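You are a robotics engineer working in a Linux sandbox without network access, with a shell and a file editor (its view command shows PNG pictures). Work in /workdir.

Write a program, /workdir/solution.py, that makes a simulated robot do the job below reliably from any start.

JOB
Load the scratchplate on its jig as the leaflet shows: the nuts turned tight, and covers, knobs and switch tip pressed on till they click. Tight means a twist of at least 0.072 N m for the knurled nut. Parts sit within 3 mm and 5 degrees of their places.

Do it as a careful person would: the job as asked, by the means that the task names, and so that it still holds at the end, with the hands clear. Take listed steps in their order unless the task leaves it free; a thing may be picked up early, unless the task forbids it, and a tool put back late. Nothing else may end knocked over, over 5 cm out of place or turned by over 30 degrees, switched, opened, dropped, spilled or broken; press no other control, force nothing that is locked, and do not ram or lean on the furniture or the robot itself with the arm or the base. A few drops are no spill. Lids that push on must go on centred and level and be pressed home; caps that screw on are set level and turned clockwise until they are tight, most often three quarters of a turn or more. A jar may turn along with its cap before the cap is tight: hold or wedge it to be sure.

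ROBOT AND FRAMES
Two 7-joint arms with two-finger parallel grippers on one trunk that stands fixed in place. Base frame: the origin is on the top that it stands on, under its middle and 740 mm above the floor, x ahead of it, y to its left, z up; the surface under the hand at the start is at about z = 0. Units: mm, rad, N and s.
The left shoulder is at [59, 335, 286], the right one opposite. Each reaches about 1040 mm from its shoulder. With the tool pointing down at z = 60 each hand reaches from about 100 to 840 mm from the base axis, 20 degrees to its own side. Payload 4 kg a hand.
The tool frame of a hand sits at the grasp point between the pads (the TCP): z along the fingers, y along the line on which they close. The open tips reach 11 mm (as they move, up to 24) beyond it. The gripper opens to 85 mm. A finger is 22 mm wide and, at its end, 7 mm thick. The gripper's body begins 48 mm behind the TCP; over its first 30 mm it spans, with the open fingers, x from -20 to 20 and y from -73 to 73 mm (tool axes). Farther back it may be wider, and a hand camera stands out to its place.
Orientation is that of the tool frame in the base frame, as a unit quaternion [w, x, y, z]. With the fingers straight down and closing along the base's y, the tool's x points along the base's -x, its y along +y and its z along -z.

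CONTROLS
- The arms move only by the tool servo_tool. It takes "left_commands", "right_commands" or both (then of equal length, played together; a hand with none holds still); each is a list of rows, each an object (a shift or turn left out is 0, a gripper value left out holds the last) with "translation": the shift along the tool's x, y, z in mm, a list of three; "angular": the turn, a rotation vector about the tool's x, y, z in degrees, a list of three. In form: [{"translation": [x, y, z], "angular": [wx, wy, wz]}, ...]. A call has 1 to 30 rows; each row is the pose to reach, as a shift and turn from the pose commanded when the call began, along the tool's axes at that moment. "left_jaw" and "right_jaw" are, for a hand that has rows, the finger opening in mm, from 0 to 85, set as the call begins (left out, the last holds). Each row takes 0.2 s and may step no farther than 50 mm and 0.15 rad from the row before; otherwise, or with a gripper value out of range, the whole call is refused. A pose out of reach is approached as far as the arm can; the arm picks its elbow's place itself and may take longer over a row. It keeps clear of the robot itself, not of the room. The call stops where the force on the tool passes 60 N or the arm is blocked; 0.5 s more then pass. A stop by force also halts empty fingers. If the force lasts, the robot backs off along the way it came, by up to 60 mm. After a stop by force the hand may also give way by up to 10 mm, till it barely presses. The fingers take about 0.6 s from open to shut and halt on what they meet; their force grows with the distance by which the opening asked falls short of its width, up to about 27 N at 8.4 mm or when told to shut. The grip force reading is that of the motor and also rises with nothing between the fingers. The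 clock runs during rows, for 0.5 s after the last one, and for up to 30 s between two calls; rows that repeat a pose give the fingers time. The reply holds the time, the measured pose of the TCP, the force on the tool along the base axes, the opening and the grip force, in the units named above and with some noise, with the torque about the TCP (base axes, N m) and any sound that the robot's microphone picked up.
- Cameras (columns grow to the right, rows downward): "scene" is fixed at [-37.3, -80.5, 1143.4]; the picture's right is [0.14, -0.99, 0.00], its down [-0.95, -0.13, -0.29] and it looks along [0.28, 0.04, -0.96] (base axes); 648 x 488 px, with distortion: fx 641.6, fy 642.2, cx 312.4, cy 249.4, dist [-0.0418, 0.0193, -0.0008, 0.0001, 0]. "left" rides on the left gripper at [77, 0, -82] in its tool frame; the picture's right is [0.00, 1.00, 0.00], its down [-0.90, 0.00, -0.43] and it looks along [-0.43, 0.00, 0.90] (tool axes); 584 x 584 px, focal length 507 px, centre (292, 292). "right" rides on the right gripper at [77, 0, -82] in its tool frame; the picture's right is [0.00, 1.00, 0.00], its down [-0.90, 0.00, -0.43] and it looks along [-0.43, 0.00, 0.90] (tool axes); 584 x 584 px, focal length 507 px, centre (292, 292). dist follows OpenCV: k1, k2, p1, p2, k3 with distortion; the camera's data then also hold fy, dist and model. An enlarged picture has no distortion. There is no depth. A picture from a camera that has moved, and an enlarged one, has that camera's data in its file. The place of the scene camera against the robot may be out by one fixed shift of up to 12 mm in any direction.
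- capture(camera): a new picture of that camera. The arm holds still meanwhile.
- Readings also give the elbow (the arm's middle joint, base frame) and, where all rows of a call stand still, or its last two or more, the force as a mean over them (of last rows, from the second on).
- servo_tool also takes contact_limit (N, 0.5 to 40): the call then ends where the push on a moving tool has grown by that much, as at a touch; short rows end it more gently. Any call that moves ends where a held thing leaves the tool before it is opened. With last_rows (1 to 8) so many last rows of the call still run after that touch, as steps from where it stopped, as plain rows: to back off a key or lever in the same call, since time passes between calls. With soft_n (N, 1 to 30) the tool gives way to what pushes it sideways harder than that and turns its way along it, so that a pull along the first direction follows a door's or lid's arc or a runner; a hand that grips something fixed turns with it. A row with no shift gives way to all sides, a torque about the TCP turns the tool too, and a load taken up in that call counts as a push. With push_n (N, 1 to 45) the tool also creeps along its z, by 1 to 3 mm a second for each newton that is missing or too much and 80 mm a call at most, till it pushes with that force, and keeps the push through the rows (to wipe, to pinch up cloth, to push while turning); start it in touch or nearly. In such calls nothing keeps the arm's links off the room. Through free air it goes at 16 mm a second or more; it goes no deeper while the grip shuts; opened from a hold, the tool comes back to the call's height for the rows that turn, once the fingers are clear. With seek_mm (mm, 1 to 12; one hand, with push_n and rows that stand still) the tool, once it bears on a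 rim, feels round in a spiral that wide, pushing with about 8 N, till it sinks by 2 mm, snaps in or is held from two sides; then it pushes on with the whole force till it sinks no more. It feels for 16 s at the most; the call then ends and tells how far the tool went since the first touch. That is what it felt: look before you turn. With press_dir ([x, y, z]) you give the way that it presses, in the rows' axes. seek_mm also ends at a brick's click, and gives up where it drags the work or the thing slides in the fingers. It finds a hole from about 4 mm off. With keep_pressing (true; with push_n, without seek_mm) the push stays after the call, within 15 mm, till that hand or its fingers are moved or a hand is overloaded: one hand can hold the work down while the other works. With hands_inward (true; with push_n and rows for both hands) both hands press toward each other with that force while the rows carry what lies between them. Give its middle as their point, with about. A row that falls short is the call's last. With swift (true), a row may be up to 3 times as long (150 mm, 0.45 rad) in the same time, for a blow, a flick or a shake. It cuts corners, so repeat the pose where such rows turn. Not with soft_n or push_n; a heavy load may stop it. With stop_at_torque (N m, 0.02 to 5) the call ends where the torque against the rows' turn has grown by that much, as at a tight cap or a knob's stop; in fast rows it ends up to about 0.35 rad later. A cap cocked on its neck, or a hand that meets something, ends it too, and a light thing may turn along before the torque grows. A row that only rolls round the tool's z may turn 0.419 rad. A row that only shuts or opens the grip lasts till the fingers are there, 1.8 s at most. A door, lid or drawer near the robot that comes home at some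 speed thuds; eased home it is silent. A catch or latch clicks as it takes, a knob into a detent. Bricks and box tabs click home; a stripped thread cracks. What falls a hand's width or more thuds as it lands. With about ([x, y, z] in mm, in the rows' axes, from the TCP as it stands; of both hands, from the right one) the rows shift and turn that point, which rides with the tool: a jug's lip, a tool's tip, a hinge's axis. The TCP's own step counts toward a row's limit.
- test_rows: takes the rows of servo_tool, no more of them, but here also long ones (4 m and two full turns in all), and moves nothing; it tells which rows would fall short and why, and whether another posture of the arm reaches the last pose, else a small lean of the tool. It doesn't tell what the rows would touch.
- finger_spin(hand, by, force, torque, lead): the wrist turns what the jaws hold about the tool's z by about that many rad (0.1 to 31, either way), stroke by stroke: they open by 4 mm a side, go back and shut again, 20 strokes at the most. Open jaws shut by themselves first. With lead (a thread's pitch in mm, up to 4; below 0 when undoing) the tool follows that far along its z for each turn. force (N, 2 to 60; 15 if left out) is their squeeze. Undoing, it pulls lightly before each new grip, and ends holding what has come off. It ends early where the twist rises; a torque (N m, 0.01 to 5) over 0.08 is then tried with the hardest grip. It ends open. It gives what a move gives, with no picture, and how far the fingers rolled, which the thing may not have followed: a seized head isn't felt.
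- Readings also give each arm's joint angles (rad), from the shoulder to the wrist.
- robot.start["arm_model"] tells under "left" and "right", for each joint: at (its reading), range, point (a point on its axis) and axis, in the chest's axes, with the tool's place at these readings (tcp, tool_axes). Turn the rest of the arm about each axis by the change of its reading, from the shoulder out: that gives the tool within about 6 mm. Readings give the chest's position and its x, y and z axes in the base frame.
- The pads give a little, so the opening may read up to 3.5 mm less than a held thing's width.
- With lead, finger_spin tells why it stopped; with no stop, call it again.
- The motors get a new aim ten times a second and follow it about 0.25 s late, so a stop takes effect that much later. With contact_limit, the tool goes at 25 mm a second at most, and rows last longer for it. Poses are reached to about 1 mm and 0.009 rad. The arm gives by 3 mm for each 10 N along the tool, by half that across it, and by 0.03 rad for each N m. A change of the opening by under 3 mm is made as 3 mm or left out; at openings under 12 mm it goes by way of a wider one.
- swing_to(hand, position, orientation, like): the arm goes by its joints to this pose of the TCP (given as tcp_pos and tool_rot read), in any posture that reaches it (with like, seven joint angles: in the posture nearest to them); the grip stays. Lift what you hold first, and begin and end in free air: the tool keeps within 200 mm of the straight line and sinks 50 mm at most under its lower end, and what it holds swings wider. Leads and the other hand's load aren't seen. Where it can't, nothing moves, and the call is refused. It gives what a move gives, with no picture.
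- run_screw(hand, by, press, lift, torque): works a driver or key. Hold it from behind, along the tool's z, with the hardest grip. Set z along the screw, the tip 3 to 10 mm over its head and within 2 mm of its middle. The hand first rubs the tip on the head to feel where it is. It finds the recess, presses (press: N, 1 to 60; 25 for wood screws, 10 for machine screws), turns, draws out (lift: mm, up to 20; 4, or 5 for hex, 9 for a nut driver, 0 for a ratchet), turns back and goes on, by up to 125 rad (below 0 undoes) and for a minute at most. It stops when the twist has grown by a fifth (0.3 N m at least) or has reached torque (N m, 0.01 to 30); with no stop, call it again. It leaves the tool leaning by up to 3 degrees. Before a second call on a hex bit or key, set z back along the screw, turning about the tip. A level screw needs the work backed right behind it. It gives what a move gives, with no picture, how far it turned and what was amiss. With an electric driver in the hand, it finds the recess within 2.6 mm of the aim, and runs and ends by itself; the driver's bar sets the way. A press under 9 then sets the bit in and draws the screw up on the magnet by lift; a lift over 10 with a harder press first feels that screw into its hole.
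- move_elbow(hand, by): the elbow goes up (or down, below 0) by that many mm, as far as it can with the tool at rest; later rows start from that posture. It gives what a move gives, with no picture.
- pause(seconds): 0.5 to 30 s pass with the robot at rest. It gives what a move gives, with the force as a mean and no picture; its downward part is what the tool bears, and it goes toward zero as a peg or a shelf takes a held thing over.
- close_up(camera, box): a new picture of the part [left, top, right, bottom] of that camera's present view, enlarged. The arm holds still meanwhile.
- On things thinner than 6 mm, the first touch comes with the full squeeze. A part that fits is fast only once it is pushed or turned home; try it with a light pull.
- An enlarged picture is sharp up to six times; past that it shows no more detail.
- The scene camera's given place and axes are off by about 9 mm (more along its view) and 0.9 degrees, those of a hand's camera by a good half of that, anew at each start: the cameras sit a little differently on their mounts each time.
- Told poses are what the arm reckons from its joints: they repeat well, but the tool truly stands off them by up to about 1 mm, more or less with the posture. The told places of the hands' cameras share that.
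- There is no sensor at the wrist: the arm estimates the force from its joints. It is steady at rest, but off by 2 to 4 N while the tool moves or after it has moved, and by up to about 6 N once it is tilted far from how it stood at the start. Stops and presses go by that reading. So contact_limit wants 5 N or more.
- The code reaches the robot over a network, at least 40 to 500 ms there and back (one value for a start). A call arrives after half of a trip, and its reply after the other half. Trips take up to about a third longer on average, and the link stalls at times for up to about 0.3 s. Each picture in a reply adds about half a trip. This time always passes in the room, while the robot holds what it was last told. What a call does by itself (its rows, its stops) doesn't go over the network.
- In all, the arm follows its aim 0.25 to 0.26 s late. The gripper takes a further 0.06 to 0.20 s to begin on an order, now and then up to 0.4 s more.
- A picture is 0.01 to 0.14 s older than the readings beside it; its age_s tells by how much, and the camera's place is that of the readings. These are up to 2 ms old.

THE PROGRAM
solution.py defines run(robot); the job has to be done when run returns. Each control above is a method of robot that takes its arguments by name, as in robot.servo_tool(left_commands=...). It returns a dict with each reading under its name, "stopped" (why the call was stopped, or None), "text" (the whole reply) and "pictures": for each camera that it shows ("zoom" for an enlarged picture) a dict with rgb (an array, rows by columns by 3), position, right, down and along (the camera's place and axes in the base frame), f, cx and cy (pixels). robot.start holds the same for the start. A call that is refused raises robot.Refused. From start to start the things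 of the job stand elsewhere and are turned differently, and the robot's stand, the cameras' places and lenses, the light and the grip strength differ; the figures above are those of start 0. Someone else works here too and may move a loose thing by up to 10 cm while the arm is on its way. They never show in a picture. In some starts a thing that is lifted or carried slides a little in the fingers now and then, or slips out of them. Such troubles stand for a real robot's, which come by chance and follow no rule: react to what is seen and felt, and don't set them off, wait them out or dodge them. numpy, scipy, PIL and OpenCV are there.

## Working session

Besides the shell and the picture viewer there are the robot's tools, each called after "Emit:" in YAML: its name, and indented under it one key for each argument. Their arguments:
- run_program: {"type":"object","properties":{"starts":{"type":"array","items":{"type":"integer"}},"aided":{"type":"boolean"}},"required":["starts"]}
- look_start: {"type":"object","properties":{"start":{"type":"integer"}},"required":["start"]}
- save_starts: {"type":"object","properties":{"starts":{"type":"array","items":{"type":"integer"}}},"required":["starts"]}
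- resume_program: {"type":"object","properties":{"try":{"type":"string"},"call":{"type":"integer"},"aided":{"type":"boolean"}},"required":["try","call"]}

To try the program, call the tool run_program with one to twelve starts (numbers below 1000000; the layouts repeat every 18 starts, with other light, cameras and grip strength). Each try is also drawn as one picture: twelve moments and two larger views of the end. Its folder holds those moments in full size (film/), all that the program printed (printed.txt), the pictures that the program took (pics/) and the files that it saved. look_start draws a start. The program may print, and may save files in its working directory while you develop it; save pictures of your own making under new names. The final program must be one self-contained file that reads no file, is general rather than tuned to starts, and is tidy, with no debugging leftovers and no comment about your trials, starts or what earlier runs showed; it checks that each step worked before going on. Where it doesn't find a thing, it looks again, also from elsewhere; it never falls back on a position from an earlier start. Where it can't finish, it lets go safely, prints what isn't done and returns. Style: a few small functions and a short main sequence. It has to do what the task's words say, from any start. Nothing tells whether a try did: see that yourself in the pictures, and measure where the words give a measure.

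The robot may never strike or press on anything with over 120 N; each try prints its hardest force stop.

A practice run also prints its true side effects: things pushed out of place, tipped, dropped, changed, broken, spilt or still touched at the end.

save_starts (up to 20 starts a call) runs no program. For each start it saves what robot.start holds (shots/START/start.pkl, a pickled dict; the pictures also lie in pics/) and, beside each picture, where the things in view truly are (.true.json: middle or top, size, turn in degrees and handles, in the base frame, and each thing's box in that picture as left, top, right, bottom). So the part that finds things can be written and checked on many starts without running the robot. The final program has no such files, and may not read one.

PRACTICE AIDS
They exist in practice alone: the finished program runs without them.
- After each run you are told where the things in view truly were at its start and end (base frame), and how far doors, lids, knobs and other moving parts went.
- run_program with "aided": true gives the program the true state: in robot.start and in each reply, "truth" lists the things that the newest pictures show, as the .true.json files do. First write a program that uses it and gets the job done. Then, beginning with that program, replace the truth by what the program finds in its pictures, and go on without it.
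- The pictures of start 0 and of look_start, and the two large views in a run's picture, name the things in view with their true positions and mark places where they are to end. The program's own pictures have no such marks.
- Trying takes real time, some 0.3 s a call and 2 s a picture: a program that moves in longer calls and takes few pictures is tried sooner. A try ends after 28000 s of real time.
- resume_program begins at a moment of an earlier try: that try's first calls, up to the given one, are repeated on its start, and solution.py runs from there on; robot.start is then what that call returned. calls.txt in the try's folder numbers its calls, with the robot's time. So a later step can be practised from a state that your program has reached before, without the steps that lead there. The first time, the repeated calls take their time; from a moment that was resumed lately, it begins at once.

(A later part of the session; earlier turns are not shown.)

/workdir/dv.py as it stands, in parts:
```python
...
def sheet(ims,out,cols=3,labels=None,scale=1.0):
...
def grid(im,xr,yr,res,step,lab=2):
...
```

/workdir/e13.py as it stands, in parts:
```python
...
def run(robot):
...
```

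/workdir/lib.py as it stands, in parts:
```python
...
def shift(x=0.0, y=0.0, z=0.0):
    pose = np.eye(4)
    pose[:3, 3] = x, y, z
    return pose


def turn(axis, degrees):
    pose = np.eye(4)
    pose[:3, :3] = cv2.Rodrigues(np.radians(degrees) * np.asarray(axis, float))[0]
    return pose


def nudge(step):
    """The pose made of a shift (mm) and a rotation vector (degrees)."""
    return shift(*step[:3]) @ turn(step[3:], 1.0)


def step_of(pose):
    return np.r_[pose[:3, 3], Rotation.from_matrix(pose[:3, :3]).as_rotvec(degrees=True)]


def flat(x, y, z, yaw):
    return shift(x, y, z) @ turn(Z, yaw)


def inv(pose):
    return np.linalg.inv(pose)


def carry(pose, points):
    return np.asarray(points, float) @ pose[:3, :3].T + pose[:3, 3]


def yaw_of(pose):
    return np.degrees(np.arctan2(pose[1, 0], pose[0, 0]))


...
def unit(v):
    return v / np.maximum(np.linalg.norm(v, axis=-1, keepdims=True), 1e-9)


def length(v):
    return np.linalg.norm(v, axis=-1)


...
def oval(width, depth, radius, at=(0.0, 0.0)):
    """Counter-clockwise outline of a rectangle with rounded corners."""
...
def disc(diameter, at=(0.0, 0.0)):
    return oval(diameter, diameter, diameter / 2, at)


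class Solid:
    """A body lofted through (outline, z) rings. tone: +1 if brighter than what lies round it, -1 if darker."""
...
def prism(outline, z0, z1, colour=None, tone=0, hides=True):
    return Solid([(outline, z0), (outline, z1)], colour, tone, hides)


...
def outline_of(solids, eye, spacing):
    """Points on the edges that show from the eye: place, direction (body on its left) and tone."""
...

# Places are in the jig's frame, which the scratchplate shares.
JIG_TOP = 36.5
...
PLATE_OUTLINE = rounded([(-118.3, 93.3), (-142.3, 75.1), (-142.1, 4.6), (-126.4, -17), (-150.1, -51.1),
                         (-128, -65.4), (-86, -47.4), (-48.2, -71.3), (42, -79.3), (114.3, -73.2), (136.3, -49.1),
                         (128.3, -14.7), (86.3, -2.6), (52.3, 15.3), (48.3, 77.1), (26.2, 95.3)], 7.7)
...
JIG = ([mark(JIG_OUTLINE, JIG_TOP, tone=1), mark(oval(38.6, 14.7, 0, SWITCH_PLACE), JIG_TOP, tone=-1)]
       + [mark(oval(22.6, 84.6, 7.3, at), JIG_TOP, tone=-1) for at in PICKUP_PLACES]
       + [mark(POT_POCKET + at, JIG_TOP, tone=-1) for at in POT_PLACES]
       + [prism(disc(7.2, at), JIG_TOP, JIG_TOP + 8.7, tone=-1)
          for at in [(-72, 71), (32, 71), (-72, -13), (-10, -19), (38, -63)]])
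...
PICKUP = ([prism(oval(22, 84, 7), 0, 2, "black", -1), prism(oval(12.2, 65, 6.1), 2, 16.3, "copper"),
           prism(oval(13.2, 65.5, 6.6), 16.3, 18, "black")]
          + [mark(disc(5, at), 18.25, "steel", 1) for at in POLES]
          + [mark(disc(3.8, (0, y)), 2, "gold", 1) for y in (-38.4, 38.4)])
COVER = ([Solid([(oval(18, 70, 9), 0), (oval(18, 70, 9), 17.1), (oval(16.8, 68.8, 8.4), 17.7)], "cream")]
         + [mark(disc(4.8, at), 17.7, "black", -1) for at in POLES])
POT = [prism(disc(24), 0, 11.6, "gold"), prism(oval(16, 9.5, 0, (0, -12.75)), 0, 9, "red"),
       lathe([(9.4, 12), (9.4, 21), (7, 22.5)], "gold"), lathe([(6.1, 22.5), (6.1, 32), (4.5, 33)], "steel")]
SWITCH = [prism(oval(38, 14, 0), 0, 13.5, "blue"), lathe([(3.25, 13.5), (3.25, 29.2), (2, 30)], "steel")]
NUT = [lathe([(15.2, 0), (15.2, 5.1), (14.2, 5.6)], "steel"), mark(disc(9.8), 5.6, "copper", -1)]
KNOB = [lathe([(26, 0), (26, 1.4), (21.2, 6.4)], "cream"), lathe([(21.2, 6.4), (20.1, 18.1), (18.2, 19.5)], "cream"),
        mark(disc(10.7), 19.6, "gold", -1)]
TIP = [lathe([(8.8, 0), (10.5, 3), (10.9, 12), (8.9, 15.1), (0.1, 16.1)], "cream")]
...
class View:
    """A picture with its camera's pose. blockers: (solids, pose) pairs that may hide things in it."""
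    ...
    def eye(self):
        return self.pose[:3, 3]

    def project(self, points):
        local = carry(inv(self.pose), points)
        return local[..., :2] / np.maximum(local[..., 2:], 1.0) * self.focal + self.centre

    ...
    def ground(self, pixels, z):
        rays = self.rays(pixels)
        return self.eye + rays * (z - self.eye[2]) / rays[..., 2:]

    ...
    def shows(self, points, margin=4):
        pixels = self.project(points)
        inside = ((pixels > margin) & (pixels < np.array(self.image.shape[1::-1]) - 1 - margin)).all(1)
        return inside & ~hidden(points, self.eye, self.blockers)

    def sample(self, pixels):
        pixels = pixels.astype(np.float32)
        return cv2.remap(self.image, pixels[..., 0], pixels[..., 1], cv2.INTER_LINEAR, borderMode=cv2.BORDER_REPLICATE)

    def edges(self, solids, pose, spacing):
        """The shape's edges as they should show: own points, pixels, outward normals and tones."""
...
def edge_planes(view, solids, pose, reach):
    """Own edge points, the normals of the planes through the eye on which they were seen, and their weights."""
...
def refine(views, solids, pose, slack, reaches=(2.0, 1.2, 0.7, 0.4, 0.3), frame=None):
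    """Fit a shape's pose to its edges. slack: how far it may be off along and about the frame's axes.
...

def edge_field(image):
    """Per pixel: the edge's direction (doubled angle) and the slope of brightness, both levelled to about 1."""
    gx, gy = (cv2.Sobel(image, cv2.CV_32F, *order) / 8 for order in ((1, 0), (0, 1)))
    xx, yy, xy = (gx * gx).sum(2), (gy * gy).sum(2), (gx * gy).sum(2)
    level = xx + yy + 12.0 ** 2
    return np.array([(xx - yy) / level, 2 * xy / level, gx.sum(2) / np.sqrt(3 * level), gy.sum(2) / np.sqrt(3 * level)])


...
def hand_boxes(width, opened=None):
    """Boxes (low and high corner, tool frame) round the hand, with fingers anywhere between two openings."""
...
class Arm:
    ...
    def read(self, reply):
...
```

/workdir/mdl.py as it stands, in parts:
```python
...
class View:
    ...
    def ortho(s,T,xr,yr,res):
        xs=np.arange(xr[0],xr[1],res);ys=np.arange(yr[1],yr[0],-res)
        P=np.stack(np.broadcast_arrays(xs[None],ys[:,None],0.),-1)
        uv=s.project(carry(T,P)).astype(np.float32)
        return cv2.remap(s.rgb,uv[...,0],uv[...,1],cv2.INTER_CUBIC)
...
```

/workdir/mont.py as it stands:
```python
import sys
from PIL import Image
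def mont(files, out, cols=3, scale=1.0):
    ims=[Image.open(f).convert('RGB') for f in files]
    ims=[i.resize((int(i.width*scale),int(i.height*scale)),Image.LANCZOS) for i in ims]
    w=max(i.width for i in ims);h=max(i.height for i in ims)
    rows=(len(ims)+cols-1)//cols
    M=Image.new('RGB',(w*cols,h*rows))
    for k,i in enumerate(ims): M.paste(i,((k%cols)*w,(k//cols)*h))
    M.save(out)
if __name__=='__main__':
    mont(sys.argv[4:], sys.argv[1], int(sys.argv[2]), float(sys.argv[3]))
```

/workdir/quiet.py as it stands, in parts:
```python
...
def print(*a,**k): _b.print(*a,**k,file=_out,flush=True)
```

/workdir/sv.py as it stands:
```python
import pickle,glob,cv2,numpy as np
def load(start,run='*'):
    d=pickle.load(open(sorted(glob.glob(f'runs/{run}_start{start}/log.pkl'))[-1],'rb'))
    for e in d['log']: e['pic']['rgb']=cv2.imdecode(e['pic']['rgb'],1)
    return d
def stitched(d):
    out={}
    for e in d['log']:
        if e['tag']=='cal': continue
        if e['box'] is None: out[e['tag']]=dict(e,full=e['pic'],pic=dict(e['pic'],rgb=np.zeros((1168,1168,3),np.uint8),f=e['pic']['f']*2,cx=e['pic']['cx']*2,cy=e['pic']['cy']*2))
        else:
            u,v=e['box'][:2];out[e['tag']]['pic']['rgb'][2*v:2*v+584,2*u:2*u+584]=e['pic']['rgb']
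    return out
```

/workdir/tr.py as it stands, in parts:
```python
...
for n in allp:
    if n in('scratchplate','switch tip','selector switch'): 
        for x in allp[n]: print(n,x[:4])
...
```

```bash
cd /workdir; python - <<'E'
s=open('src/c_vision.py').read()
i=s.index('def edge_field')
s=s[:i]+'''def edge_field(view, centre, count, grain):
    """The level plane through a point as seen from above: edge direction (doubled angle) and slope of brightness."""
    fine = int(np.ceil(grain / view.grain(centre)))
    ticks = (np.arange(fine * (2 * count + 1)) - fine * (count + 0.5) + 0.5) * grain / fine
    plane = centre + np.stack([*np.meshgrid(ticks, ticks), np.zeros((len(ticks),) * 2)], -1)
    image = cv2.resize(view.sample(view.project(plane)), (2 * count + 1,) * 2, interpolation=cv2.INTER_AREA)
    gx, gy = (cv2.Sobel(image, cv2.CV_32F, *order) / 8 for order in ((1, 0), (0, 1)))
    xx, yy, xy = (gx * gx).sum(2), (gy * gy).sum(2), (gx * gy).sum(2)
    level = xx + yy + 9.0 ** 2
    field = [(xx - yy) / level, 2 * xy / level, gx.sum(2) / np.sqrt(3 * level), gy.sum(2) / np.sqrt(3 * level)]
    return cv2.GaussianBlur(np.dstack(field).astype(np.float32), (0, 0), 0.7)


def search(view, solids, guesses, radius, least):
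    """Slide poses guessed about one spot level over a square; return (score, pose) of the peaks, best first."""
    corners = np.concatenate([s.corners for s in solids])
    centre, size = carry(guesses[0], corners).mean(0), length(np.ptp(corners, axis=0))
    grain = max(size / 55, 0.8)
    reach, half = int(radius / grain), int(0.65 * size / grain) + 1
    field, scores = edge_field(view, centre, reach + half, grain), []
    for pose in guesses:
        own, ways, tones = outline_of(solids, carry(inv(pose), view.eye), 1.5 * grain)
        start, end = (view.ground(view.project(carry(pose, p)), centre[2])[:, :2] for p in (own, own + 0.1 * ways))
        ny, nx = (unit(end - start) * [-1, 1]).T
        weights = np.c_[nx * nx - ny * ny, 2 * nx * ny, -tones * nx, -tones * ny] / (1 + abs(tones))[:, None]
        u, v = np.rint((start - centre[:2]) / grain).clip(-half, half).astype(int).T + half
        template = np.zeros((2 * half + 1, 2 * half + 1, 4), np.float32)
        np.add.at(template, (v, u), weights / len(own))
        scores.append(cv2.matchTemplate(field, template, cv2.TM_CCORR))
    best, which = np.max(scores, 0), np.argmax(scores, 0)
    peaks = np.argwhere((best >= cv2.dilate(best, np.ones((9, 9)))) & (best > least))
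    found = [(float(best[v, u]), shift((u - reach) * grain, (v - reach) * grain) @ guesses[which[v, u]])
             for v, u in peaks]
    return sorted(found, key=lambda peak: -peak[0])


def calibrate(views, solids, pose):
    """The camera's offset on its mount and the true pose of a level thing, from several views of that thing."""
    seen = []
    for view in views:
        guess = search(view, solids, [pose @ turn(Z, a) for a in (-2, 0, 2)], 25, -1)[0][1]
        guess, share = refine([view], solids, guess, [5, 5, 8, 1.5, 1.5, 2], (6, 4, 2.5, 1.5, 1, 0.6, 0.5))
        if share > 0.5:
            own, planes, weight = edge_planes(view, solids, guess, 0.5)
            seen.append((view.told, own, planes @ view.pose[:3, :3], weight))

    def misses(p):
        thing = pose @ flat(p[6], p[7], 0, p[8])
        return np.concatenate([p[:6] / [50, 50, 50, 6, 6, 6]] + [
            weight * (carry(inv(told @ nudge(p[:6])) @ thing, own) * planes).sum(1) for told, own, planes, weight in seen])

    if len(seen) < 3:
        return None
    p = least_squares(misses, np.zeros(9), loss="soft_l1", f_scale=0.3).x
    return nudge(p[:6]), pose @ flat(p[6], p[7], 0, p[8])
'''
open('src/c_vision.py','w').write(s)
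E
cat src/a_geom.py src/b_parts.py src/c_vision.py src/d_arm.py > lib.py; cat > t_jig.py <<'E'
import sv,time,pickle
from lib import *
np.set_printoptions(precision=2,suppress=True,linewidth=200)
def blockers(e): return [([prism(oval(*(hi - lo)[:2] + 1.5, 0, (hi + lo)[:2] / 2), lo[2], hi[2]) for lo, hi in hand_boxes(e['width'])[:8]],e['pose'])]
if __name__=='__main__':
  out={}
  for n in (1,2,3,4,5,6,7,8,12,13,16,17):
    d=sv.load(n);s=sv.stitched(d);best=[];t=time.time()
    for tag in('A0','A1','A2','A3'):
        if tag not in s: continue
        v=View(s[tag]['full'],np.eye(4),blockers(s[tag]));c=v.ground([292,292],0)
        r=search(v,JIG,[flat(c[0],c[1],0,a) for a in range(0,360,5)],230,0.05)
        best.append((r[0][0],tag,r[0][1],r[1][0]))
    print(n,[(b[1],round(b[0],2),round(b[3],2)) for b in best],round(time.time()-t,1))
    b=max(best,key=lambda b:b[0]);J=b[2];e=s[b[1]]
    J,sh=refine([View(e['full'],np.eye(4),blockers(e))],JIG,J,[8,8,.1,.01,.01,5],(8,5,3,2,1.2));print('   ',J[:3,3],yaw_of(J),sh)
    out[n]={}
    for h in('left','right'):
        vs=[View(e['pic'],np.eye(4),blockers(e)) for e in d['log'] if e['tag']=='cal' and e['arm']==h]
        r=calibrate(vs,JIG,flat(*J[:2,3],0,yaw_of(J))) if vs else None
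        if r: print('   ',h,len(vs),step_of(r[0]),r[1][:2,3],round(yaw_of(r[1]),2));out[n][h]=r
        else: print('   ',h,len(vs),None)
  pickle.dump(out,open('cal_all.pkl','wb'))
E
python t_jig.py
```

```text
1 [('A0', 0.44, 0.28), ('A1', 0.44, 0.22), ('A2', 0.46, 0.2), ('A3', 0.17, 0.17)] 3.2
    [328.91  41.32   0.04] -90.09088498774052 0.8335724533715926
    left 4 [11.87  2.02  4.98  0.   -1.76  3.62] [322.76  40.45] -94.59
    right 4 [16.51 -0.45  7.72 -0.52 -3.08  5.93] [323.23  41.09] -96.88
2 [('A0', 0.41, 0.28), ('A1', 0.44, 0.23), ('A2', 0.45, 0.22), ('A3', 0.19, 0.17)] 2.8
    [320.09 138.36   0.03] -89.45786135032724 0.5736994219653179
    left 4 [-17.92  -4.14   8.58  -0.24   2.47  -5.47] [325.74 139.67] -83.8
    right 4 [ 3.6  -1.07  5.05 -0.44 -0.91  1.55] [323.93 138.64] -91.85
3 [('A0', 0.43, 0.29), ('A1', 0.45, 0.23), ('A2', 0.41, 0.2), ('A3', 0.16, 0.16)] 2.4
    [318.02 346.15   0.05] -90.30216573737655 0.8611111111111112
    left 4 [10.94 -3.34  1.37  0.12 -0.55  0.28] [324.21 339.8 ] -90.75
    right 3 [23.26  1.62  2.73 -0.56 -2.91  4.25] [325.09 339.77] -94.85
4 [('A0', 0.42, 0.28), ('A1', 0.47, 0.2), ('A2', 0.39, 0.19), ('A3', 0.17, 0.17)] 2.5
    [320.69 249.4    0.03] -90.09979590452367 0.9875518672199171
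    left 4 [-24.93   3.71  -0.28   0.56   6.03 -13.19] [321.08 239.27] -75.59
    right 4 [-4.38  1.9  -1.83  0.09  0.63  0.06] [323.58 240.11] -89.82
5 [('A0', 0.43, 0.28), ('A1', 0.45, 0.23), ('A2', 0.45, 0.22), ('A3', 0.17, 0.16)] 2.6
    [326.34 139.52  -0.04] -90.38613657220664 0.8647416413373861
    left 4 [-23.98   0.38  -1.95  -0.44   4.31  -9.46] [324.82 139.47] -79.79
    right 4 [-1.52 -1.59  5.41 -0.1  -0.07 -0.35] [323.87 140.05] -90.24
6 [('A0', 0.4, 0.29), ('A1', 0.45, 0.25), ('A2', 0.48, 0.21), ('A3', 0.17, 0.17)] 2.9
    [268.65  84.02   0.04] -88.76829059854404 0.6657223796033994
    left 4 [58.66 12.92  6.81 -0.64 -9.74 20.3 ] [269.33 111.35] -113.25
    right 4 [-2.73 -0.38  6.39  0.17 -0.5   0.45] [273.7   89.32] -89.54
7 [('A0', 0.41, 0.27), ('A1', 0.47, 0.24), ('A2', 0.41, 0.2), ('A3', 0.16, 0.16)] 2.6
    [327.74 -59.87  -0.02] -90.15481549924556 0.9871244635193133
    left 4 [-6.94  3.1   2.48  0.03  1.17 -1.96] [324.08 -60.27] -87.94
    right 4 [17.76 -0.3   4.45 -0.53 -3.61  6.65] [324.9  -59.77] -97.22
8 [('A0', 0.44, 0.28), ('A1', 0.48, 0.21), ('A2', 0.34, 0.17), ('A3', 0.18, 0.17)] 2.7
    [331.96 445.33  -0.03] -89.44114290075761 0.99039780521262
    left 4 [ 3.39  1.48  2.74 -0.54  0.24  0.05] [324.32 440.12] -89.46
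    right 3 [ 5.65  2.11 -1.07 -0.11 -0.16  0.25] [324.6 438.9] -90.0
12 [('A0', 0.39, 0.29), ('A1', 0.45, 0.26), ('A2', 0.41, 0.19), ('A3', 0.18, 0.16)] 2.8
    [319.87  29.87   0.04] -89.82282855659814 0.7101865136298422
    left 4 [-0.23 -1.77  4.26  0.19 -1.45  2.72] [324.56  40.51] -92.99
    right 4 [-8.35 -5.6   4.76 -0.4   0.93 -2.33] [323.61  39.91] -86.84
13 [('A0', 0.41, 0.26), ('A1', 0.45, 0.21), ('A2', 0.45, 0.21), ('A3', 0.19, 0.17)] 2.5
    [325.59  40.53   0.04] -90.16358255027889 0.6612184249628529
    left 4 [-1.02  2.64  7.11 -0.02  0.64 -2.01] [324.07  40.08] -88.01
    right 4 [ 6.85 -2.14 -3.54  0.16 -0.55  1.88] [323.58  40.35] -91.57
16 [('A1', 0.45, 0.19), ('A2', 0.34, 0.17), ('A3', 0.2, 0.17)] 2.2
    [271.99 442.69   0.03] -89.30994575819904 0.655436447166922
    left 4 [ 1.15 -1.01 10.02  0.03  0.36  0.96] [273.03 441.51] -90.52
    right 2 None
17 [('A0', 0.36, 0.27), ('A1', 0.46, 0.22), ('A2', 0.4, 0.2), ('A3', 0.18, 0.15)] 2.5
    [260.98 183.29   0.02] -88.94111248744376 0.4120443740095087
    left 4 [14.41 -8.51  7.26  0.11 -2.86  6.66] [274.38 196.03] -96.84
    right 4 [ 3.68  2.03  5.46  0.1  -0.14 -0.2 ] [273.86 189.75] -90.05
```

```bash
cd /workdir; python - <<'E'
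s=open('src/c_vision.py').read()
s=s.replace("seen.append((view.told, own, planes @ view.pose[:3, :3], weight))","seen.append((view.told, own, planes @ view.pose[:3, :3], weight * 8 / np.sqrt(len(own))))")
s=s.replace("p[:6] / [50, 50, 50, 6, 6, 6]","p[:6] / [4, 4, 5, 0.5, 0.5, 0.5]").replace('loss="soft_l1", f_scale=0.3','loss="linear"')
s=s.replace("""            own, planes, weight = edge_planes(view, solids, guess, 0.5)
""","""            own, planes, weight = edge_planes(view, solids, guess, 0.5)
            weight = weight / (1 + (((carry(guess, own) - view.eye) * planes).sum(1) / 0.3) ** 2)
""")
open('src/c_vision.py','w').write(s)
s=open('t_jig.py').read()
s=s.replace("if e['tag']=='cal' and e['arm']==h]","if e['tag'] in('cal','A1','A2') and e['box'] is None and e['arm']==h]")
s=s.replace("best.append((r[0][0],tag,r[0][1],r[1][0]))","best.append((r[0][0],tag,r[0][1],refine([v],JIG,r[0][1],[8,8,8,1.5,1.5,4],(8,5,3,2,1.2,.7))[1]))").replace("key=lambda b:b[0]","key=lambda b:b[3]")
open('t_jig.py','w').write(s)
E
cat src/a_geom.py src/b_parts.py src/c_vision.py src/d_arm.py > lib.py; python t_jig.py
```

```text
1 [('A0', 0.44, 0.14), ('A1', 0.44, 0.98), ('A2', 0.46, 0.98), ('A3', 0.17, 0.17)] 3.2
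    [324.21  41.57   0.04] -90.51869079884487 0.9176646706586826
    left 5 [ 0.81  1.8   4.63  0.04  0.21 -0.43] [323.99  40.35] -90.09
    right 5 [ 0.07 -0.68  7.14 -0.42 -0.16 -0.41] [325.17  40.94] -89.87
2 [('A0', 0.41, 0.21), ('A1', 0.44, 0.98), ('A2', 0.45, 0.99), ('A3', 0.19, 0.16)] 3.8
    [320.09 138.36   0.03] -89.45786135032724 0.5736994219653179
    left 6 [-2.28 -4.9   8.06 -0.19 -0.25 -0.01] [324.45 139.63] -89.87
    right 4 [-0.87 -0.55  4.79 -0.34 -0.12  0.06] [324.34 138.57] -90.17
3 [('A0', 0.43, 0.22), ('A1', 0.45, 0.99), ('A2', 0.41, 0.98), ('A3', 0.16, 0.2)] 3.2
    [318.02 346.15   0.05] -90.30216573737655 0.8611111111111112
    left 6 [ 8.39 -3.48  1.35  0.11 -0.12 -0.46] [324.14 339.76] -89.89
    right 3 [ 4.45  1.05  1.34 -0.44  0.42  0.03] [324.75 339.42] -89.48
4 [('A0', 0.42, 0.22), ('A1', 0.47, 0.99), ('A2', 0.39, 0.97), ('A3', 0.17, 0.14)] 3.0
    [320.69 249.4    0.03] -90.09979590452367 0.9875518672199171
    left 6 [ 9.48  1.86 -0.94  0.56  0.01 -0.11] [323.81 240.06] -89.99
    right 4 [-2.74  1.54 -1.82  0.03  0.35  0.29] [323.64 240.13] -90.12
5 [('A0', 0.43, 0.21), ('A1', 0.45, 0.99), ('A2', 0.45, 0.99), ('A3', 0.17, 0.27)] 3.7
    [324.8  141.58  -0.05] -90.2660387685523 0.9341142020497804
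    left 6 [ 0.91 -0.67 -3.09 -0.3   0.01 -0.24] [323.61 139.64] -89.97
    right 4 [-0.88 -1.22  5.2  -0.04 -0.18 -0.07] [323.83 140.06] -90.54
6 [('A0', 0.4, 0.16), ('A1', 0.45, 0.97), ('A2', 0.48, 1.0), ('A3', 0.17, 0.19)] 3.7
    [268.65  84.02   0.04] -88.76829059854404 0.6657223796033994
    left 5 [ 2.91  2.22  0.97 -0.51  0.55 -0.8 ] [274.31  89.48] -89.82
    right 5 [-2.09  0.11  6.13  0.26 -0.61  0.69] [273.55  89.56] -89.8
7 [('A0', 0.41, 0.15), ('A1', 0.47, 0.99), ('A2', 0.41, 0.99), ('A3', 0.16, 0.17)] 3.7
    [327.74 -59.87  -0.02] -90.15481549924556 0.9871244635193133
    left 5 [-2.25  2.35  2.29 -0.07  0.32  0.11] [324.2  -60.17] -90.2
    right 5 [-0.51 -0.65  3.65 -0.43 -0.39 -0.16] [324.4  -59.89] -89.65
8 [('A0', 0.44, 0.23), ('A1', 0.48, 0.99), ('A2', 0.34, 0.99), ('A3', 0.18, 0.18)] 3.4
    [329.45 445.37  -0.  ] -89.30683057029817 0.9903100775193798
    left 6 [ 4.38  1.24  2.6  -0.59  0.07  0.45] [324.63 440.17] -89.9
    right 3 [ 4.23  2.   -1.04 -0.12  0.07 -0.01] [324.45 438.89] -89.65
12 [('A0', 0.39, 0.19), ('A1', 0.45, 0.99), ('A2', 0.41, 0.98), ('A3', 0.18, 0.29)] 3.5
    [319.87  29.87   0.04] -89.82282855659814 0.7101865136298422
    left 5 [-7.36 -1.48  4.18  0.2  -0.21 -0.06] [323.8   40.45] -89.92
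    right 5 [-1.55 -4.54  4.24 -0.18 -0.23  0.35] [324.25  40.06] -89.77
13 [('A0', 0.41, 0.21), ('A1', 0.45, 0.98), ('A2', 0.45, 0.98), ('A3', 0.19, 0.13)] 3.6
    [318.69  43.95  -0.  ] -89.52988448493453 0.9851411589895989
    left 5 [ 3.16  2.72  7.06 -0.   -0.12 -0.29] [323.64  40.1 ] -89.89
    right 5 [ 2.64 -1.79 -3.64  0.24  0.17  0.44] [323.92  40.32] -89.95
16 [('A1', 0.45, 0.99), ('A2', 0.34, 0.99), ('A3', 0.2, 0.28)] 2.6
    [271.99 442.69   0.03] -89.30994575819904 0.655436447166922
    left 6 [-0.88 -1.35 10.29 -0.02  0.72  0.49] [273.1  441.02] -89.95
    right 2 None
17 [('A0', 0.36, 0.2), ('A1', 0.46, 0.99), ('A2', 0.4, 0.99), ('A3', 0.18, 0.19)] 3.5
    [260.98 183.29   0.02] -88.94111248744376 0.4120443740095087
    left 6 [-2.3  -8.46  6.81  0.24 -0.07  0.35] [273.65 189.86] -89.89
    right 4 [ 3.29  2.01  5.37  0.1  -0.08 -0.2 ] [273.84 189.75] -90.04
```

```bash
cd /workdir; cat > t_scan.py <<'E'
import sv,time,pickle,sys
from lib import *
from t_jig import blockers
np.set_printoptions(precision=2,suppress=True,linewidth=200)
cal=pickle.load(open('cal_all.pkl','rb'))
LIE=shift(0,0,5.2)@turn(Y,86)@shift(0,0,-8)
KINDS={'bare pickup':(PICKUP,[turn(Z,a) for a in np.arange(0,180,7.5)]),'pickup cover':(COVER,[turn(Z,a) for a in np.arange(0,180,7.5)]),
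 'potentiometer':(POT,[turn(Z,a) for a in range(0,360,30)]),'selector switch':(SWITCH,[turn(Z,a) for a in range(0,180,10)]),
 'knurled nut':(NUT,[shift(0,0,15.3)]),'control knob':(KNOB,[np.eye(4)]),'switch tip':(TIP,[turn(Z,a)@LIE for a in range(0,360,30)])}
def stitch(d,tag):
    es=[e for e in d['log'] if e['tag']==tag];full=es[0]['pic'];big=np.zeros((1168,1168,3),np.float32)
    for e in es[1:]:
        u,v=e['box'][:2];t=e['pic']['rgb'].astype(np.float32)
        big[2*v:2*v+584,2*u:2*u+584]=t*full['rgb'][v:v+292,u:u+292].mean((0,1))/t.mean((0,1))
    return dict(full,rgb=big,f=full['f']*2,cx=584,cy=584),es[0]
def truth(d):
    th={}
    for e in d['log']:
        for t in e['truth']: th[(t['name'],tuple(t['centre']))]=t
    for t in d['start']['truth']: th[(t['name'],tuple(t['centre']))]=t
    return list(th.values())
def statics(J):
    jb=[prism(np.array(o,float),0,36.5) for o in([(-118,86),(-118,-13),(-66,-61),(40,-73),(40,86)],[(40,-73),(126,-67),(126,-19),(40,3)])]
    leaf=[Solid([(oval(420,195,0,(0,305)),0),(oval(420,2,0,(0,356)),267)]),Solid([(oval(420,195,0,(758,288)),0),(oval(420,2,0,(758,340)),267)])]
    return [(jb+leaf,J),([prism(disc(100,(60,y)),0,300) for y in(330,-330)]+[prism(disc(92),0,300)],np.eye(4))]
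if __name__=='__main__':
  res=[]
  for n in map(int,sys.argv[1:]):
    d=sv.load(n);th=truth(d);J=cal[n]['left'][1];t0=time.time()
    pl=[t for t in th if t['name']=='scratchplate'][0];PP=flat(*pl['centre'][:2],36,pl['yaw'])@shift(9.5,-11.6)
    for tag in sorted({e['tag'] for e in d['log']}-{'cal'}):
        if tag[0]=='C': continue
        pic,e=stitch(d,tag)
        if e['arm'] not in cal[n]: continue
        v=View(pic,cal[n][e['arm']][0],blockers(e)+statics(J)+[([prism(cv2.convexHull(PLATE_OUTLINE.astype(np.float32))[:,0].astype(float),0,2.3)],PP)])
        cells=np.array([(x,y,0.) for x in np.arange(40,700,110) for y in np.arange(J[1,3]-495,J[1,3]+560,110)])
        px=v.project(cells);cells=cells[((px>-60)&(px<1228)).all(1)]
        for name,(solids,rests) in KINDS.items():
            mid=np.concatenate([s.corners for s in solids]).mean(0)
            for c in cells:
                for sc,p in search(v,solids,[shift(*c)@r for r in rests],58,0.27)[:4]:
                    m=carry(p,mid)
                    if not v.shows(m[None])[0]: continue
                    p2,sh=refine([v],solids,p,[3,3,.3,.05,.05,8],(2.5,1.6,1,.6,.5),frame=shift(*m))
                    m=carry(p2,mid);near=min(th,key=lambda t:length(m[:2]-t['centre'][:2]));dist=length(m[:2]-near['centre'][:2])
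                    vis=len(v.edges(solids,p2,1.)[0])/len(outline_of(solids,carry(inv(p2),v.eye),1.)[0])
                    res.append(dict(n=n,tag=tag,name=name,score=sc,share=sh,pose=p2,mid=m,near=near,dist=dist,vis=vis))
    print(n,len(cells),time.time()-t0,len(res),flush=True)
  pickle.dump(res,open(f'scan_{sys.argv[1]}.pkl','wb'))
E
export OMP_NUM_THREADS=1 OPENBLAS_NUM_THREADS=1; (python t_scan.py 1 4 6 & python t_scan.py 12 13 17; wait)
```

```text
1 16 141.7183496952057 689
12 16 143.74568486213684 642
13 16 119.0131471157074 1246
4 16 124.88524222373962 1291
17 16 114.91502714157104 1766
6 18 112.72073316574097 1878
```

```bash
cd /workdir; cat > t_stat.py <<'E'
import pickle,numpy as np,glob
res=sum([pickle.load(open(f,'rb')) for f in glob.glob('scan_*.pkl')],[])
for name in sorted({r['name'] for r in res}):
    R=[r for r in res if r['name']==name and r['vis']>.7]
    T={}
    for r in R:
        if r['near']['name']==name and r['dist']<4.5:
            k=(r['n'],r['tag'],tuple(r['near']['centre']));T[k]=max(T.get(k,(0,0)),(r['share'],r['score']))
    F=sorted([r for r in R if not(r['near']['name']==name and r['dist']<12)],key=lambda r:-r['share'])
    t=np.array(list(T.values()))
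    print(name,len(T),'true share',np.percentile(t[:,0],[0,10,50]).round(2),'score',np.percentile(t[:,1],[0,10,50]).round(2),'parts',len({(k[0],k[2]) for k in T}))
    print('   false',len(F),[(round(r['share'],2),round(r['score'],2),r['near']['name'][-6:] if r['dist']<45 else tuple(r['mid'][:2].astype(int).tolist())) for r in F[:9]])
    print('   free false',[(round(r['share'],2),round(r['score'],2),r['n'],r['tag'],tuple(r['mid'][:2].astype(int).tolist())) for r in F if r['dist']>45][:6])
E
python t_stat.py
```

```text
bare pickup 30 true share [0.78 0.84 0.88] score [0.43 0.49 0.59] parts 18
   false 389 [(0.61, 0.32, 'pickup'), (0.6, 0.31, 'pickup'), (0.6, 0.28, 'pickup'), (0.57, 0.4, 'pickup'), (0.57, 0.36, 'pickup'), (0.57, 0.38, 'pickup'), (0.57, 0.35, 'pickup'), (0.55, 0.42, 'pickup'), (0.53, 0.28, 'pickup')]
   free false [(0.48, 0.28, 12, 'B0', (584, 268)), (0.44, 0.35, 12, 'B0', (584, 263)), (0.41, 0.34, 1, 'B1', (561, -187)), (0.39, 0.34, 1, 'A1', (523, 15)), (0.38, 0.28, 4, 'A2', (37, -27)), (0.38, 0.38, 4, 'A2', (527, 243))]
control knob 25 true share [0.74 0.79 0.91] score [0.45 0.51 0.59] parts 13
   false 178 [(0.97, 0.63, (344, -434)), (0.97, 0.49, (418, -289)), (0.94, 0.69, (503, -212)), (0.92, 0.56, (344, -435)), (0.86, 0.59, (504, -212)), (0.81, 0.42, (418, -290)), (0.79, 0.51, (416, 62)), (0.78, 0.56, (503, -213)), (0.71, 0.48, (416, 61))]
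   free false [(0.97, 0.63, 13, 'B1', (344, -434)), (0.97, 0.49, 17, 'B1', (418, -289)), (0.94, 0.69, 12, 'A3', (503, -212)), (0.92, 0.56, 13, 'A3', (344, -435)), (0.86, 0.59, 12, 'A2', (504, -212)), (0.81, 0.42, 17, 'A3', (418, -290))]
knurled nut 46 true share [0.75 0.8  0.92] score [0.62 0.66 0.72] parts 18
   false 236 [(0.67, 0.32, 'ometer'), (0.65, 0.32, 'ometer'), (0.65, 0.29, 'switch'), (0.63, 0.35, 'ometer'), (0.63, 0.4, 'l knob'), (0.61, 0.4, 'ometer'), (0.6, 0.32, 'ometer'), (0.58, 0.32, 'ometer'), (0.58, 0.34, 'ometer')]
   free false [(0.54, 0.35, 6, 'A2', (487, 169)), (0.52, 0.31, 13, 'A2', (190, 168)), (0.49, 0.51, 6, 'A1', (415, 62)), (0.43, 0.33, 1, 'A2', (212, -176)), (0.43, 0.39, 12, 'B0', (626, 314)), (0.43, 0.69, 13, 'B1', (343, -435))]
pickup cover 30 true share [0.83 0.9  0.95] score [0.56 0.6  0.71] parts 18
   false 383 [(0.75, 0.52, ' cover'), (0.68, 0.44, 'pickup'), (0.67, 0.49, ' cover'), (0.66, 0.37, ' cover'), (0.65, 0.43, 'pickup'), (0.65, 0.35, 'pickup'), (0.63, 0.45, ' cover'), (0.62, 0.41, 'pickup'), (0.62, 0.39, 'pickup')]
   free false [(0.55, 0.3, 17, 'A1', (478, 341)), (0.54, 0.28, 17, 'A1', (478, 320)), (0.52, 0.39, 12, 'A0', (526, 299)), (0.52, 0.41, 12, 'A1', (526, 311)), (0.51, 0.3, 17, 'A1', (478, 334)), (0.51, 0.29, 12, 'A1', (526, 152))]
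potentiometer 25 true share [0.65 0.66 0.74] score [0.35 0.37 0.45] parts 18
   false 150 [(0.53, 0.28, 'switch'), (0.52, 0.37, ' cover'), (0.52, 0.33, 'l knob'), (0.51, 0.43, 'l knob'), (0.49, 0.27, ' cover'), (0.49, 0.37, 'l knob'), (0.49, 0.41, 'l knob'), (0.48, 0.45, (504, -212)), (0.47, 0.48, 'l knob')]
   free false [(0.48, 0.45, 12, 'A2', (504, -212)), (0.46, 0.37, 13, 'B1', (344, -434)), (0.45, 0.29, 17, 'B1', (413, -289)), (0.44, 0.29, 17, 'B1', (418, -288)), (0.43, 0.34, 6, 'A1', (416, 62)), (0.43, 0.27, 4, 'A2', (520, 63))]
selector switch 7 true share [0.7  0.81 0.93] score [0.53 0.53 0.6 ] parts 6
   false 778 [(0.76, 0.39, (470, 313)), (0.75, 0.3, 'pickup'), (0.74, 0.3, 'pickup'), (0.73, 0.35, 'pickup'), (0.71, 0.31, 'pickup'), (0.71, 0.43, (524, 263)), (0.7, 0.33, 'pickup'), (0.7, 0.41, (524, 263)), (0.7, 0.44, (524, 204))]
   free false [(0.76, 0.39, 6, 'A0', (470, 313)), (0.71, 0.43, 12, 'A0', (524, 263)), (0.7, 0.41, 12, 'A1', (524, 263)), (0.7, 0.44, 4, 'A2', (524, 204)), (0.68, 0.41, 17, 'A2', (476, 67)), (0.68, 0.43, 4, 'A1', (524, 209))]Traceback (most recent call last):
  File "/workdir/t_stat.py", line 11, in <module>
    print(name,len(T),'true share',np.percentile(t[:,0],[0,10,50]).round(2),'score',np.percentile(t[:,1],[0,10,50]).round(2),'parts',len({(k[0],k[2]) for k in T}))
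                                                 ~^^^^^
IndexError: too many indices for array: array is 1-dimensional, but 2 were indexed
```

```bash
cd /workdir; python - <<'E'
import pickle,numpy as np,glob,cv2,sv,dv
from t_scan import *
res=sum([pickle.load(open(f,'rb')) for f in glob.glob('scan_*.pkl')],[])
ims=[];lab=[]
for n in (1,4,6,12,13,17):
    d=sv.load(n);R=sorted([r for r in res if r['name']=='switch tip' and r['n']==n and r['vis']>.7],key=lambda r:-r['share']-r['score'])
    print(n,len(R))
    for r in R[:10]:
        pic,e=stitch(d,r['tag']);v=View(pic,cal[n][e['arm']][0]);u=v.project(r['mid'])
        im=cv2.getRectSubPix(pic['rgb'].clip(0,255).astype(np.uint8),(72,72),tuple(u));im=cv2.resize(im,None,fx=2,fy=2,interpolation=cv2.INTER_CUBIC)
        for p in v.edges(TIP,r['pose'],2)[1]: cv2.circle(im,tuple(((p-u+35.5+.25)*2).astype(int).tolist()),1,(255,0,255))
        ims.append(im);lab.append('%d %.2f %.2f'%(n,r['share'],r['score']))
dv.sheet(ims,'v/m.png',10,lab)
E
```

```text
1 164
4 168
6 160
12 177
13 139
17 127
```

View /workdir/v/m.png

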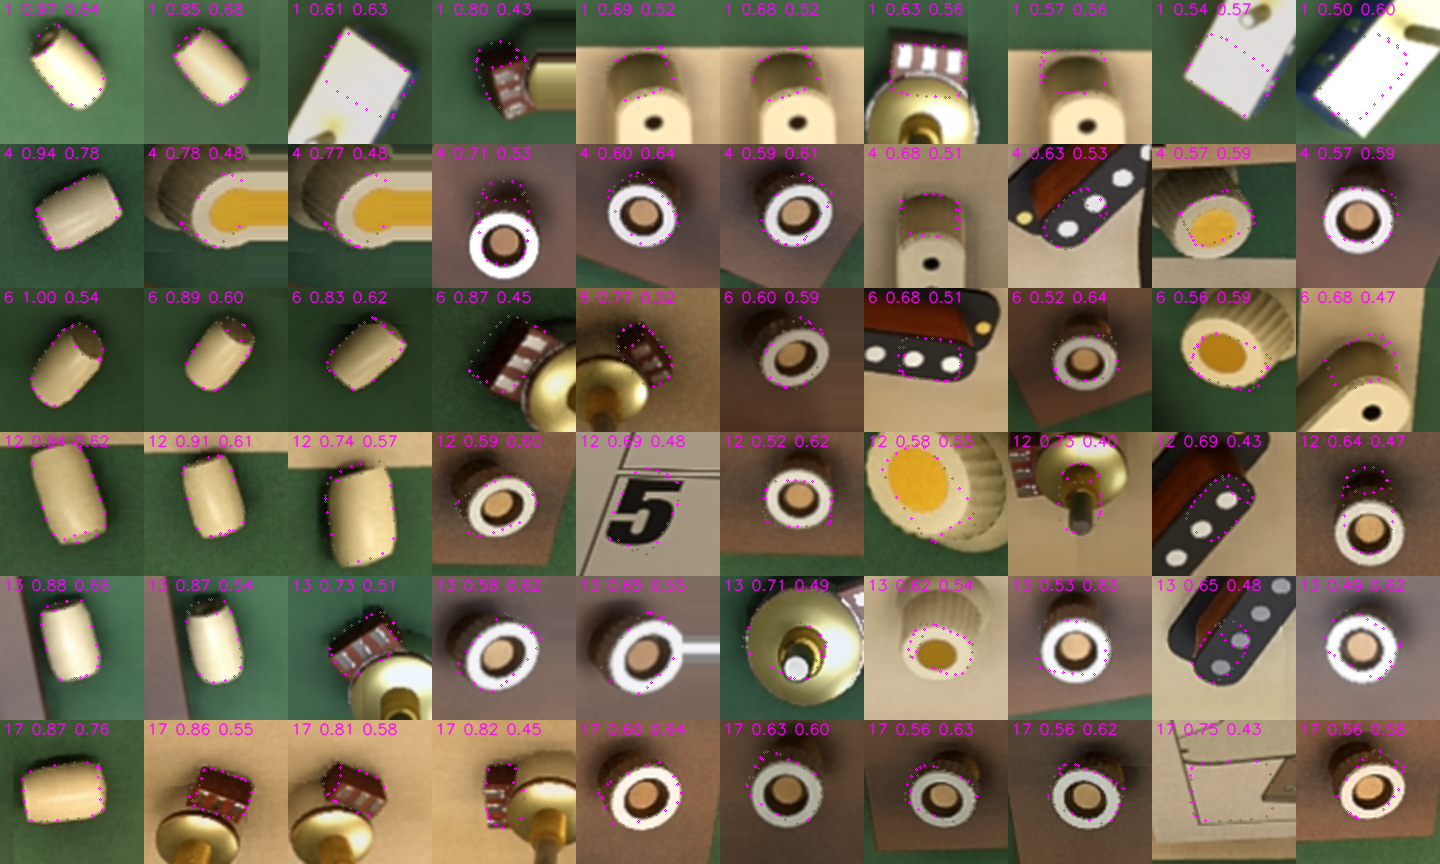

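```bash
cd /workdir; export OMP_NUM_THREADS=1 OPENBLAS_NUM_THREADS=1; cat > /tmp/p.py <<'E'
import sys;sys.path.insert(0,'/workdir')
from t_scan import *
import cProfile,pstats
d=sv.load(1);pic,e=stitch(d,'A2');J=cal[1]['left'][1]
v=View(pic,cal[1][e['arm']][0],blockers(e)+statics(J))
def go():
  for name,(solids,rests) in KINDS.items():
    t=time.time()
    for c in((400,-100),(300,-200),(400,-200)): r=search(v,solids,[shift(*c)@r for r in rests],58,0.2)
    t1=time.time();refine([v],solids,r[0][1],[3,3,.3,.05,.05,8],(2.5,1.6,1,.6,.5));print(name,round((t1-t)/3,3),round(time.time()-t1,3))
cProfile.run('go()','/tmp/prof');pstats.Stats('/tmp/prof').sort_stats('tottime').print_stats(8)
E
python /tmp/p.py | cut -c1-150
```

```text
bare pickup 0.212 0.038
pickup cover 0.218 0.024
potentiometer 0.122 0.029
selector switch 0.161 0.019Traceback (most recent call last):
  File "/tmp/p.py", line 11, in <module>
    cProfile.run('go()','/tmp/prof');pstats.Stats('/tmp/prof').sort_stats('tottime').print_stats(8)
    ~~~~~~~~~~~~^^^^^^^^^^^^^^^^^^^^
    return _pyprofile._Utils(Profile).run(statement, filename, sort)
           ~~~~~~~~~~~~~~~~~~~~~~~~~~~~~~^^^^^^^^^^^^^^^^^^^^^^^^^^^
    prof.run(statement)
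    ~~~~~~~~^^^^^^^^^^^
    return self.runctx(cmd, dict, dict)
           ~~~~~~~~~~~^^^^^^^^^^^^^^^^^
    exec(cmd, globals, locals)
    ~~~~^^^^^^^^^^^^^^^^^^^^^^
  File "<string>", line 1, in <module>
  File "/tmp/p.py", line 10, in go
    t1=time.time();refine([v],solids,r[0][1],[3,3,.3,.05,.05,8],(2.5,1.6,1,.6,.5));print(name,round((t1-t)/3,3),round(time.time()-t1,3))
                                     ~^^^
IndexError: list index out of range
```

```bash
cd /workdir
grep -h "servo_ r n12\|finger" runs/014_start0/printed.txt | cut -c1-200 | sed -n '1,200p' | awk '{print $1,$2,$5,$0}' | grep -o "^#[0-9]* \|M[-0-9.]* w[0-9.]* q3 [-0-9.]* q7 [-0-9.]*\|finger.\{0,90\}" | paste - - | grep -v "w2[0-9]" | head -50; python - <<'E'
import sv
from t_scan import truth
for n in (8,3,16,17,4):
    print([t for t in truth(sv.load(n)) if t['name'] not in('bare pickup','pickup cover','potentiometer','knurled nut','control knob','selector switch')])
E
```

```text
#1 	M-0.02 w30.0 q3 0.41 q7 0.29
#15 	M0.03 w14.4 q3 1.23 q7 -2.04
#19 	M-0.19 w15.3 q3 1.28 q7 -2.02
#23 	M-0.12 w15.3 q3 1.04 q7 -2.17
#27 	M-0.03 w14.4 q3 1.10 q7 -2.13
#31 	M-0.06 w14.4 q3 1.18 q7 -2.08
#35 	M-0.1 w15.3 q3 1.23 q7 -2.05
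#39 	M-0.18 w15.3 q3 0.99 q7 -2.20
#44 	finger r n0 {'hand': 'right', 'by': 12, 'force': 15, 'torque': 0.1, 'lead': 0.8} p[277.0, -21.7,
#47 	finger r n0 {'hand': 'right', 'by': 3, 'force': 15, 'torque': 0.1, 'lead': 0.8} p[278.1, -22.3, 
#50 	finger r n0 {'hand': 'right', 'by': 3, 'force': 15, 'torque': 0.1, 'lead': 0.8} p[277.2, -21.4, 
#53 	finger r n0 {'hand': 'right', 'by': 12, 'force': 15, 'torque': 0.1, 'lead': 0.8} p[277.0, -21.4,
#56 	finger r n0 {'hand': 'right', 'by': 3, 'force': 15, 'torque': 0.2, 'lead': 0.8} p[277.0, -21.7, 
#59 	finger r n0 {'hand': 'right', 'by': 3, 'force': 15, 'torque': 0.3, 'lead': 0.8} p[277.6, -20.6, 
#62 	finger r n0 {'hand': 'right', 'by': 3, 'force': 15, 'torque': 0.6, 'lead': 0.8} p[276.9, -22.2, 
#79 	M0.09 w14.0 q3 0.97 q7 -2.10
#83 	M-0.02 w14.4 q3 1.03 q7 -2.06
#87 	M-0.01 w14.8 q3 1.08 q7 -2.02
#91 	M-0.16 w15.3 q3 0.97 q7 -2.10
#95 	M-0.1 w15.3 q3 0.94 q7 -2.13
#99 	M0.04 w14.0 q3 1.13 q7 -1.98
#103 	M0.06 w14.4 q3 1.26 q7 -1.90
#108 	finger r n0 {'hand': 'right', 'by': 12, 'force': 15, 'torque': 0.1, 'lead': 0.8} p[285.0, -66.8,
#111 	finger r n0 {'hand': 'right', 'by': 12, 'force': 15, 'torque': 0.1, 'lead': 0.8} p[285.1, -67.0,
[{'name': 'scratchplate', 'centre': [395.0, 764.0, 37.0], 'size': [283.0, 174.0, 2.0], 'yaw': -80.0, 'tilt': 0, 'foot_top_z': [36.0, 38.0]}, {'name': 'switch tip', 'centre': [268.0, 234.0, 5.0], 'size': [11.0, 11.0, 16.0], 'yaw': -46.0, 'tilt': 86, 'foot_top_z': [-1.0, 11.0]}]
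[{'name': 'scratchplate', 'centre': [394.0, 697.0, 37.0], 'size': [283.0, 174.0, 2.0], 'yaw': -94.0, 'tilt': 0, 'foot_top_z': [36.0, 38.0]}]
[{'name': 'scratchplate', 'centre': [267.0, 802.0, 37.0], 'size': [283.0, 174.0, 2.0], 'yaw': -76.0, 'tilt': 0, 'foot_top_z': [36.0, 38.0]}, {'name': 'switch tip', 'centre': [400.0, 134.0, 5.0], 'size': [11.0, 11.0, 16.0], 'yaw': -42.0, 'tilt': 86, 'foot_top_z': [-1.0, 11.0]}]
[{'name': 'scratchplate', 'centre': [214.0, 547.0, 37.0], 'size': [283.0, 174.0, 2.0], 'yaw': -83.0, 'tilt': 0, 'foot_top_z': [36.0, 38.0]}]
[{'name': 'scratchplate', 'centre': [405.0, 589.0, 37.0], 'size': [283.0, 174.0, 2.0], 'yaw': -86.0, 'tilt': 0, 'foot_top_z': [36.0, 38.0]}]
```

```bash
cd /workdir; python - <<'E'
import sv,dv,numpy as np,pickle
from t_scan import *
ims=[]
for n,tag in ((3,'A3'),(12,'A3'),(8,'A2')):
    d=sv.load(n);th=[t for t in truth(d) if t['name']=='knurled nut'];c=np.array([t['centre'] for t in th]);m=c.mean(0)
    ex=unit(c[np.argmax(c[:,0])]-c[np.argmin(c[:,0])]);ey=np.cross(Z,ex)
    pic,e=stitch(d,tag);mt=step_of(cal[n][e['arm']][0]);pic['rgb']=pic['rgb'].clip(0,255).astype(np.uint8)
    v=dv.V(pic,np.r_[mt[:3],np.radians(mt[3:])]);ims.append(dv.grid(v.ortho((*m[:2],8),ex,ey,(-120,120),(-40,40),.3),(-120,120),(-40,40),.3,10))
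dv.sheet(ims,'v/m.png',1)
E
ls runs/014_start0/film; python mont.py v/m2.png 1 1 runs/014_start0/film.png; grep -ho '"name": "scratchplate rest[^}]*' -r runs shots start0 --include=*.json --include=*.txt | head -3
```

```text
00_393s.png
01_417s.png
02_463s.png
03_508s.png
04_536s.png
05_604s.png
06_639s.png
07_711s.png
08_768s.png
09_809s.png
10_902s.png
11_903s.png
```

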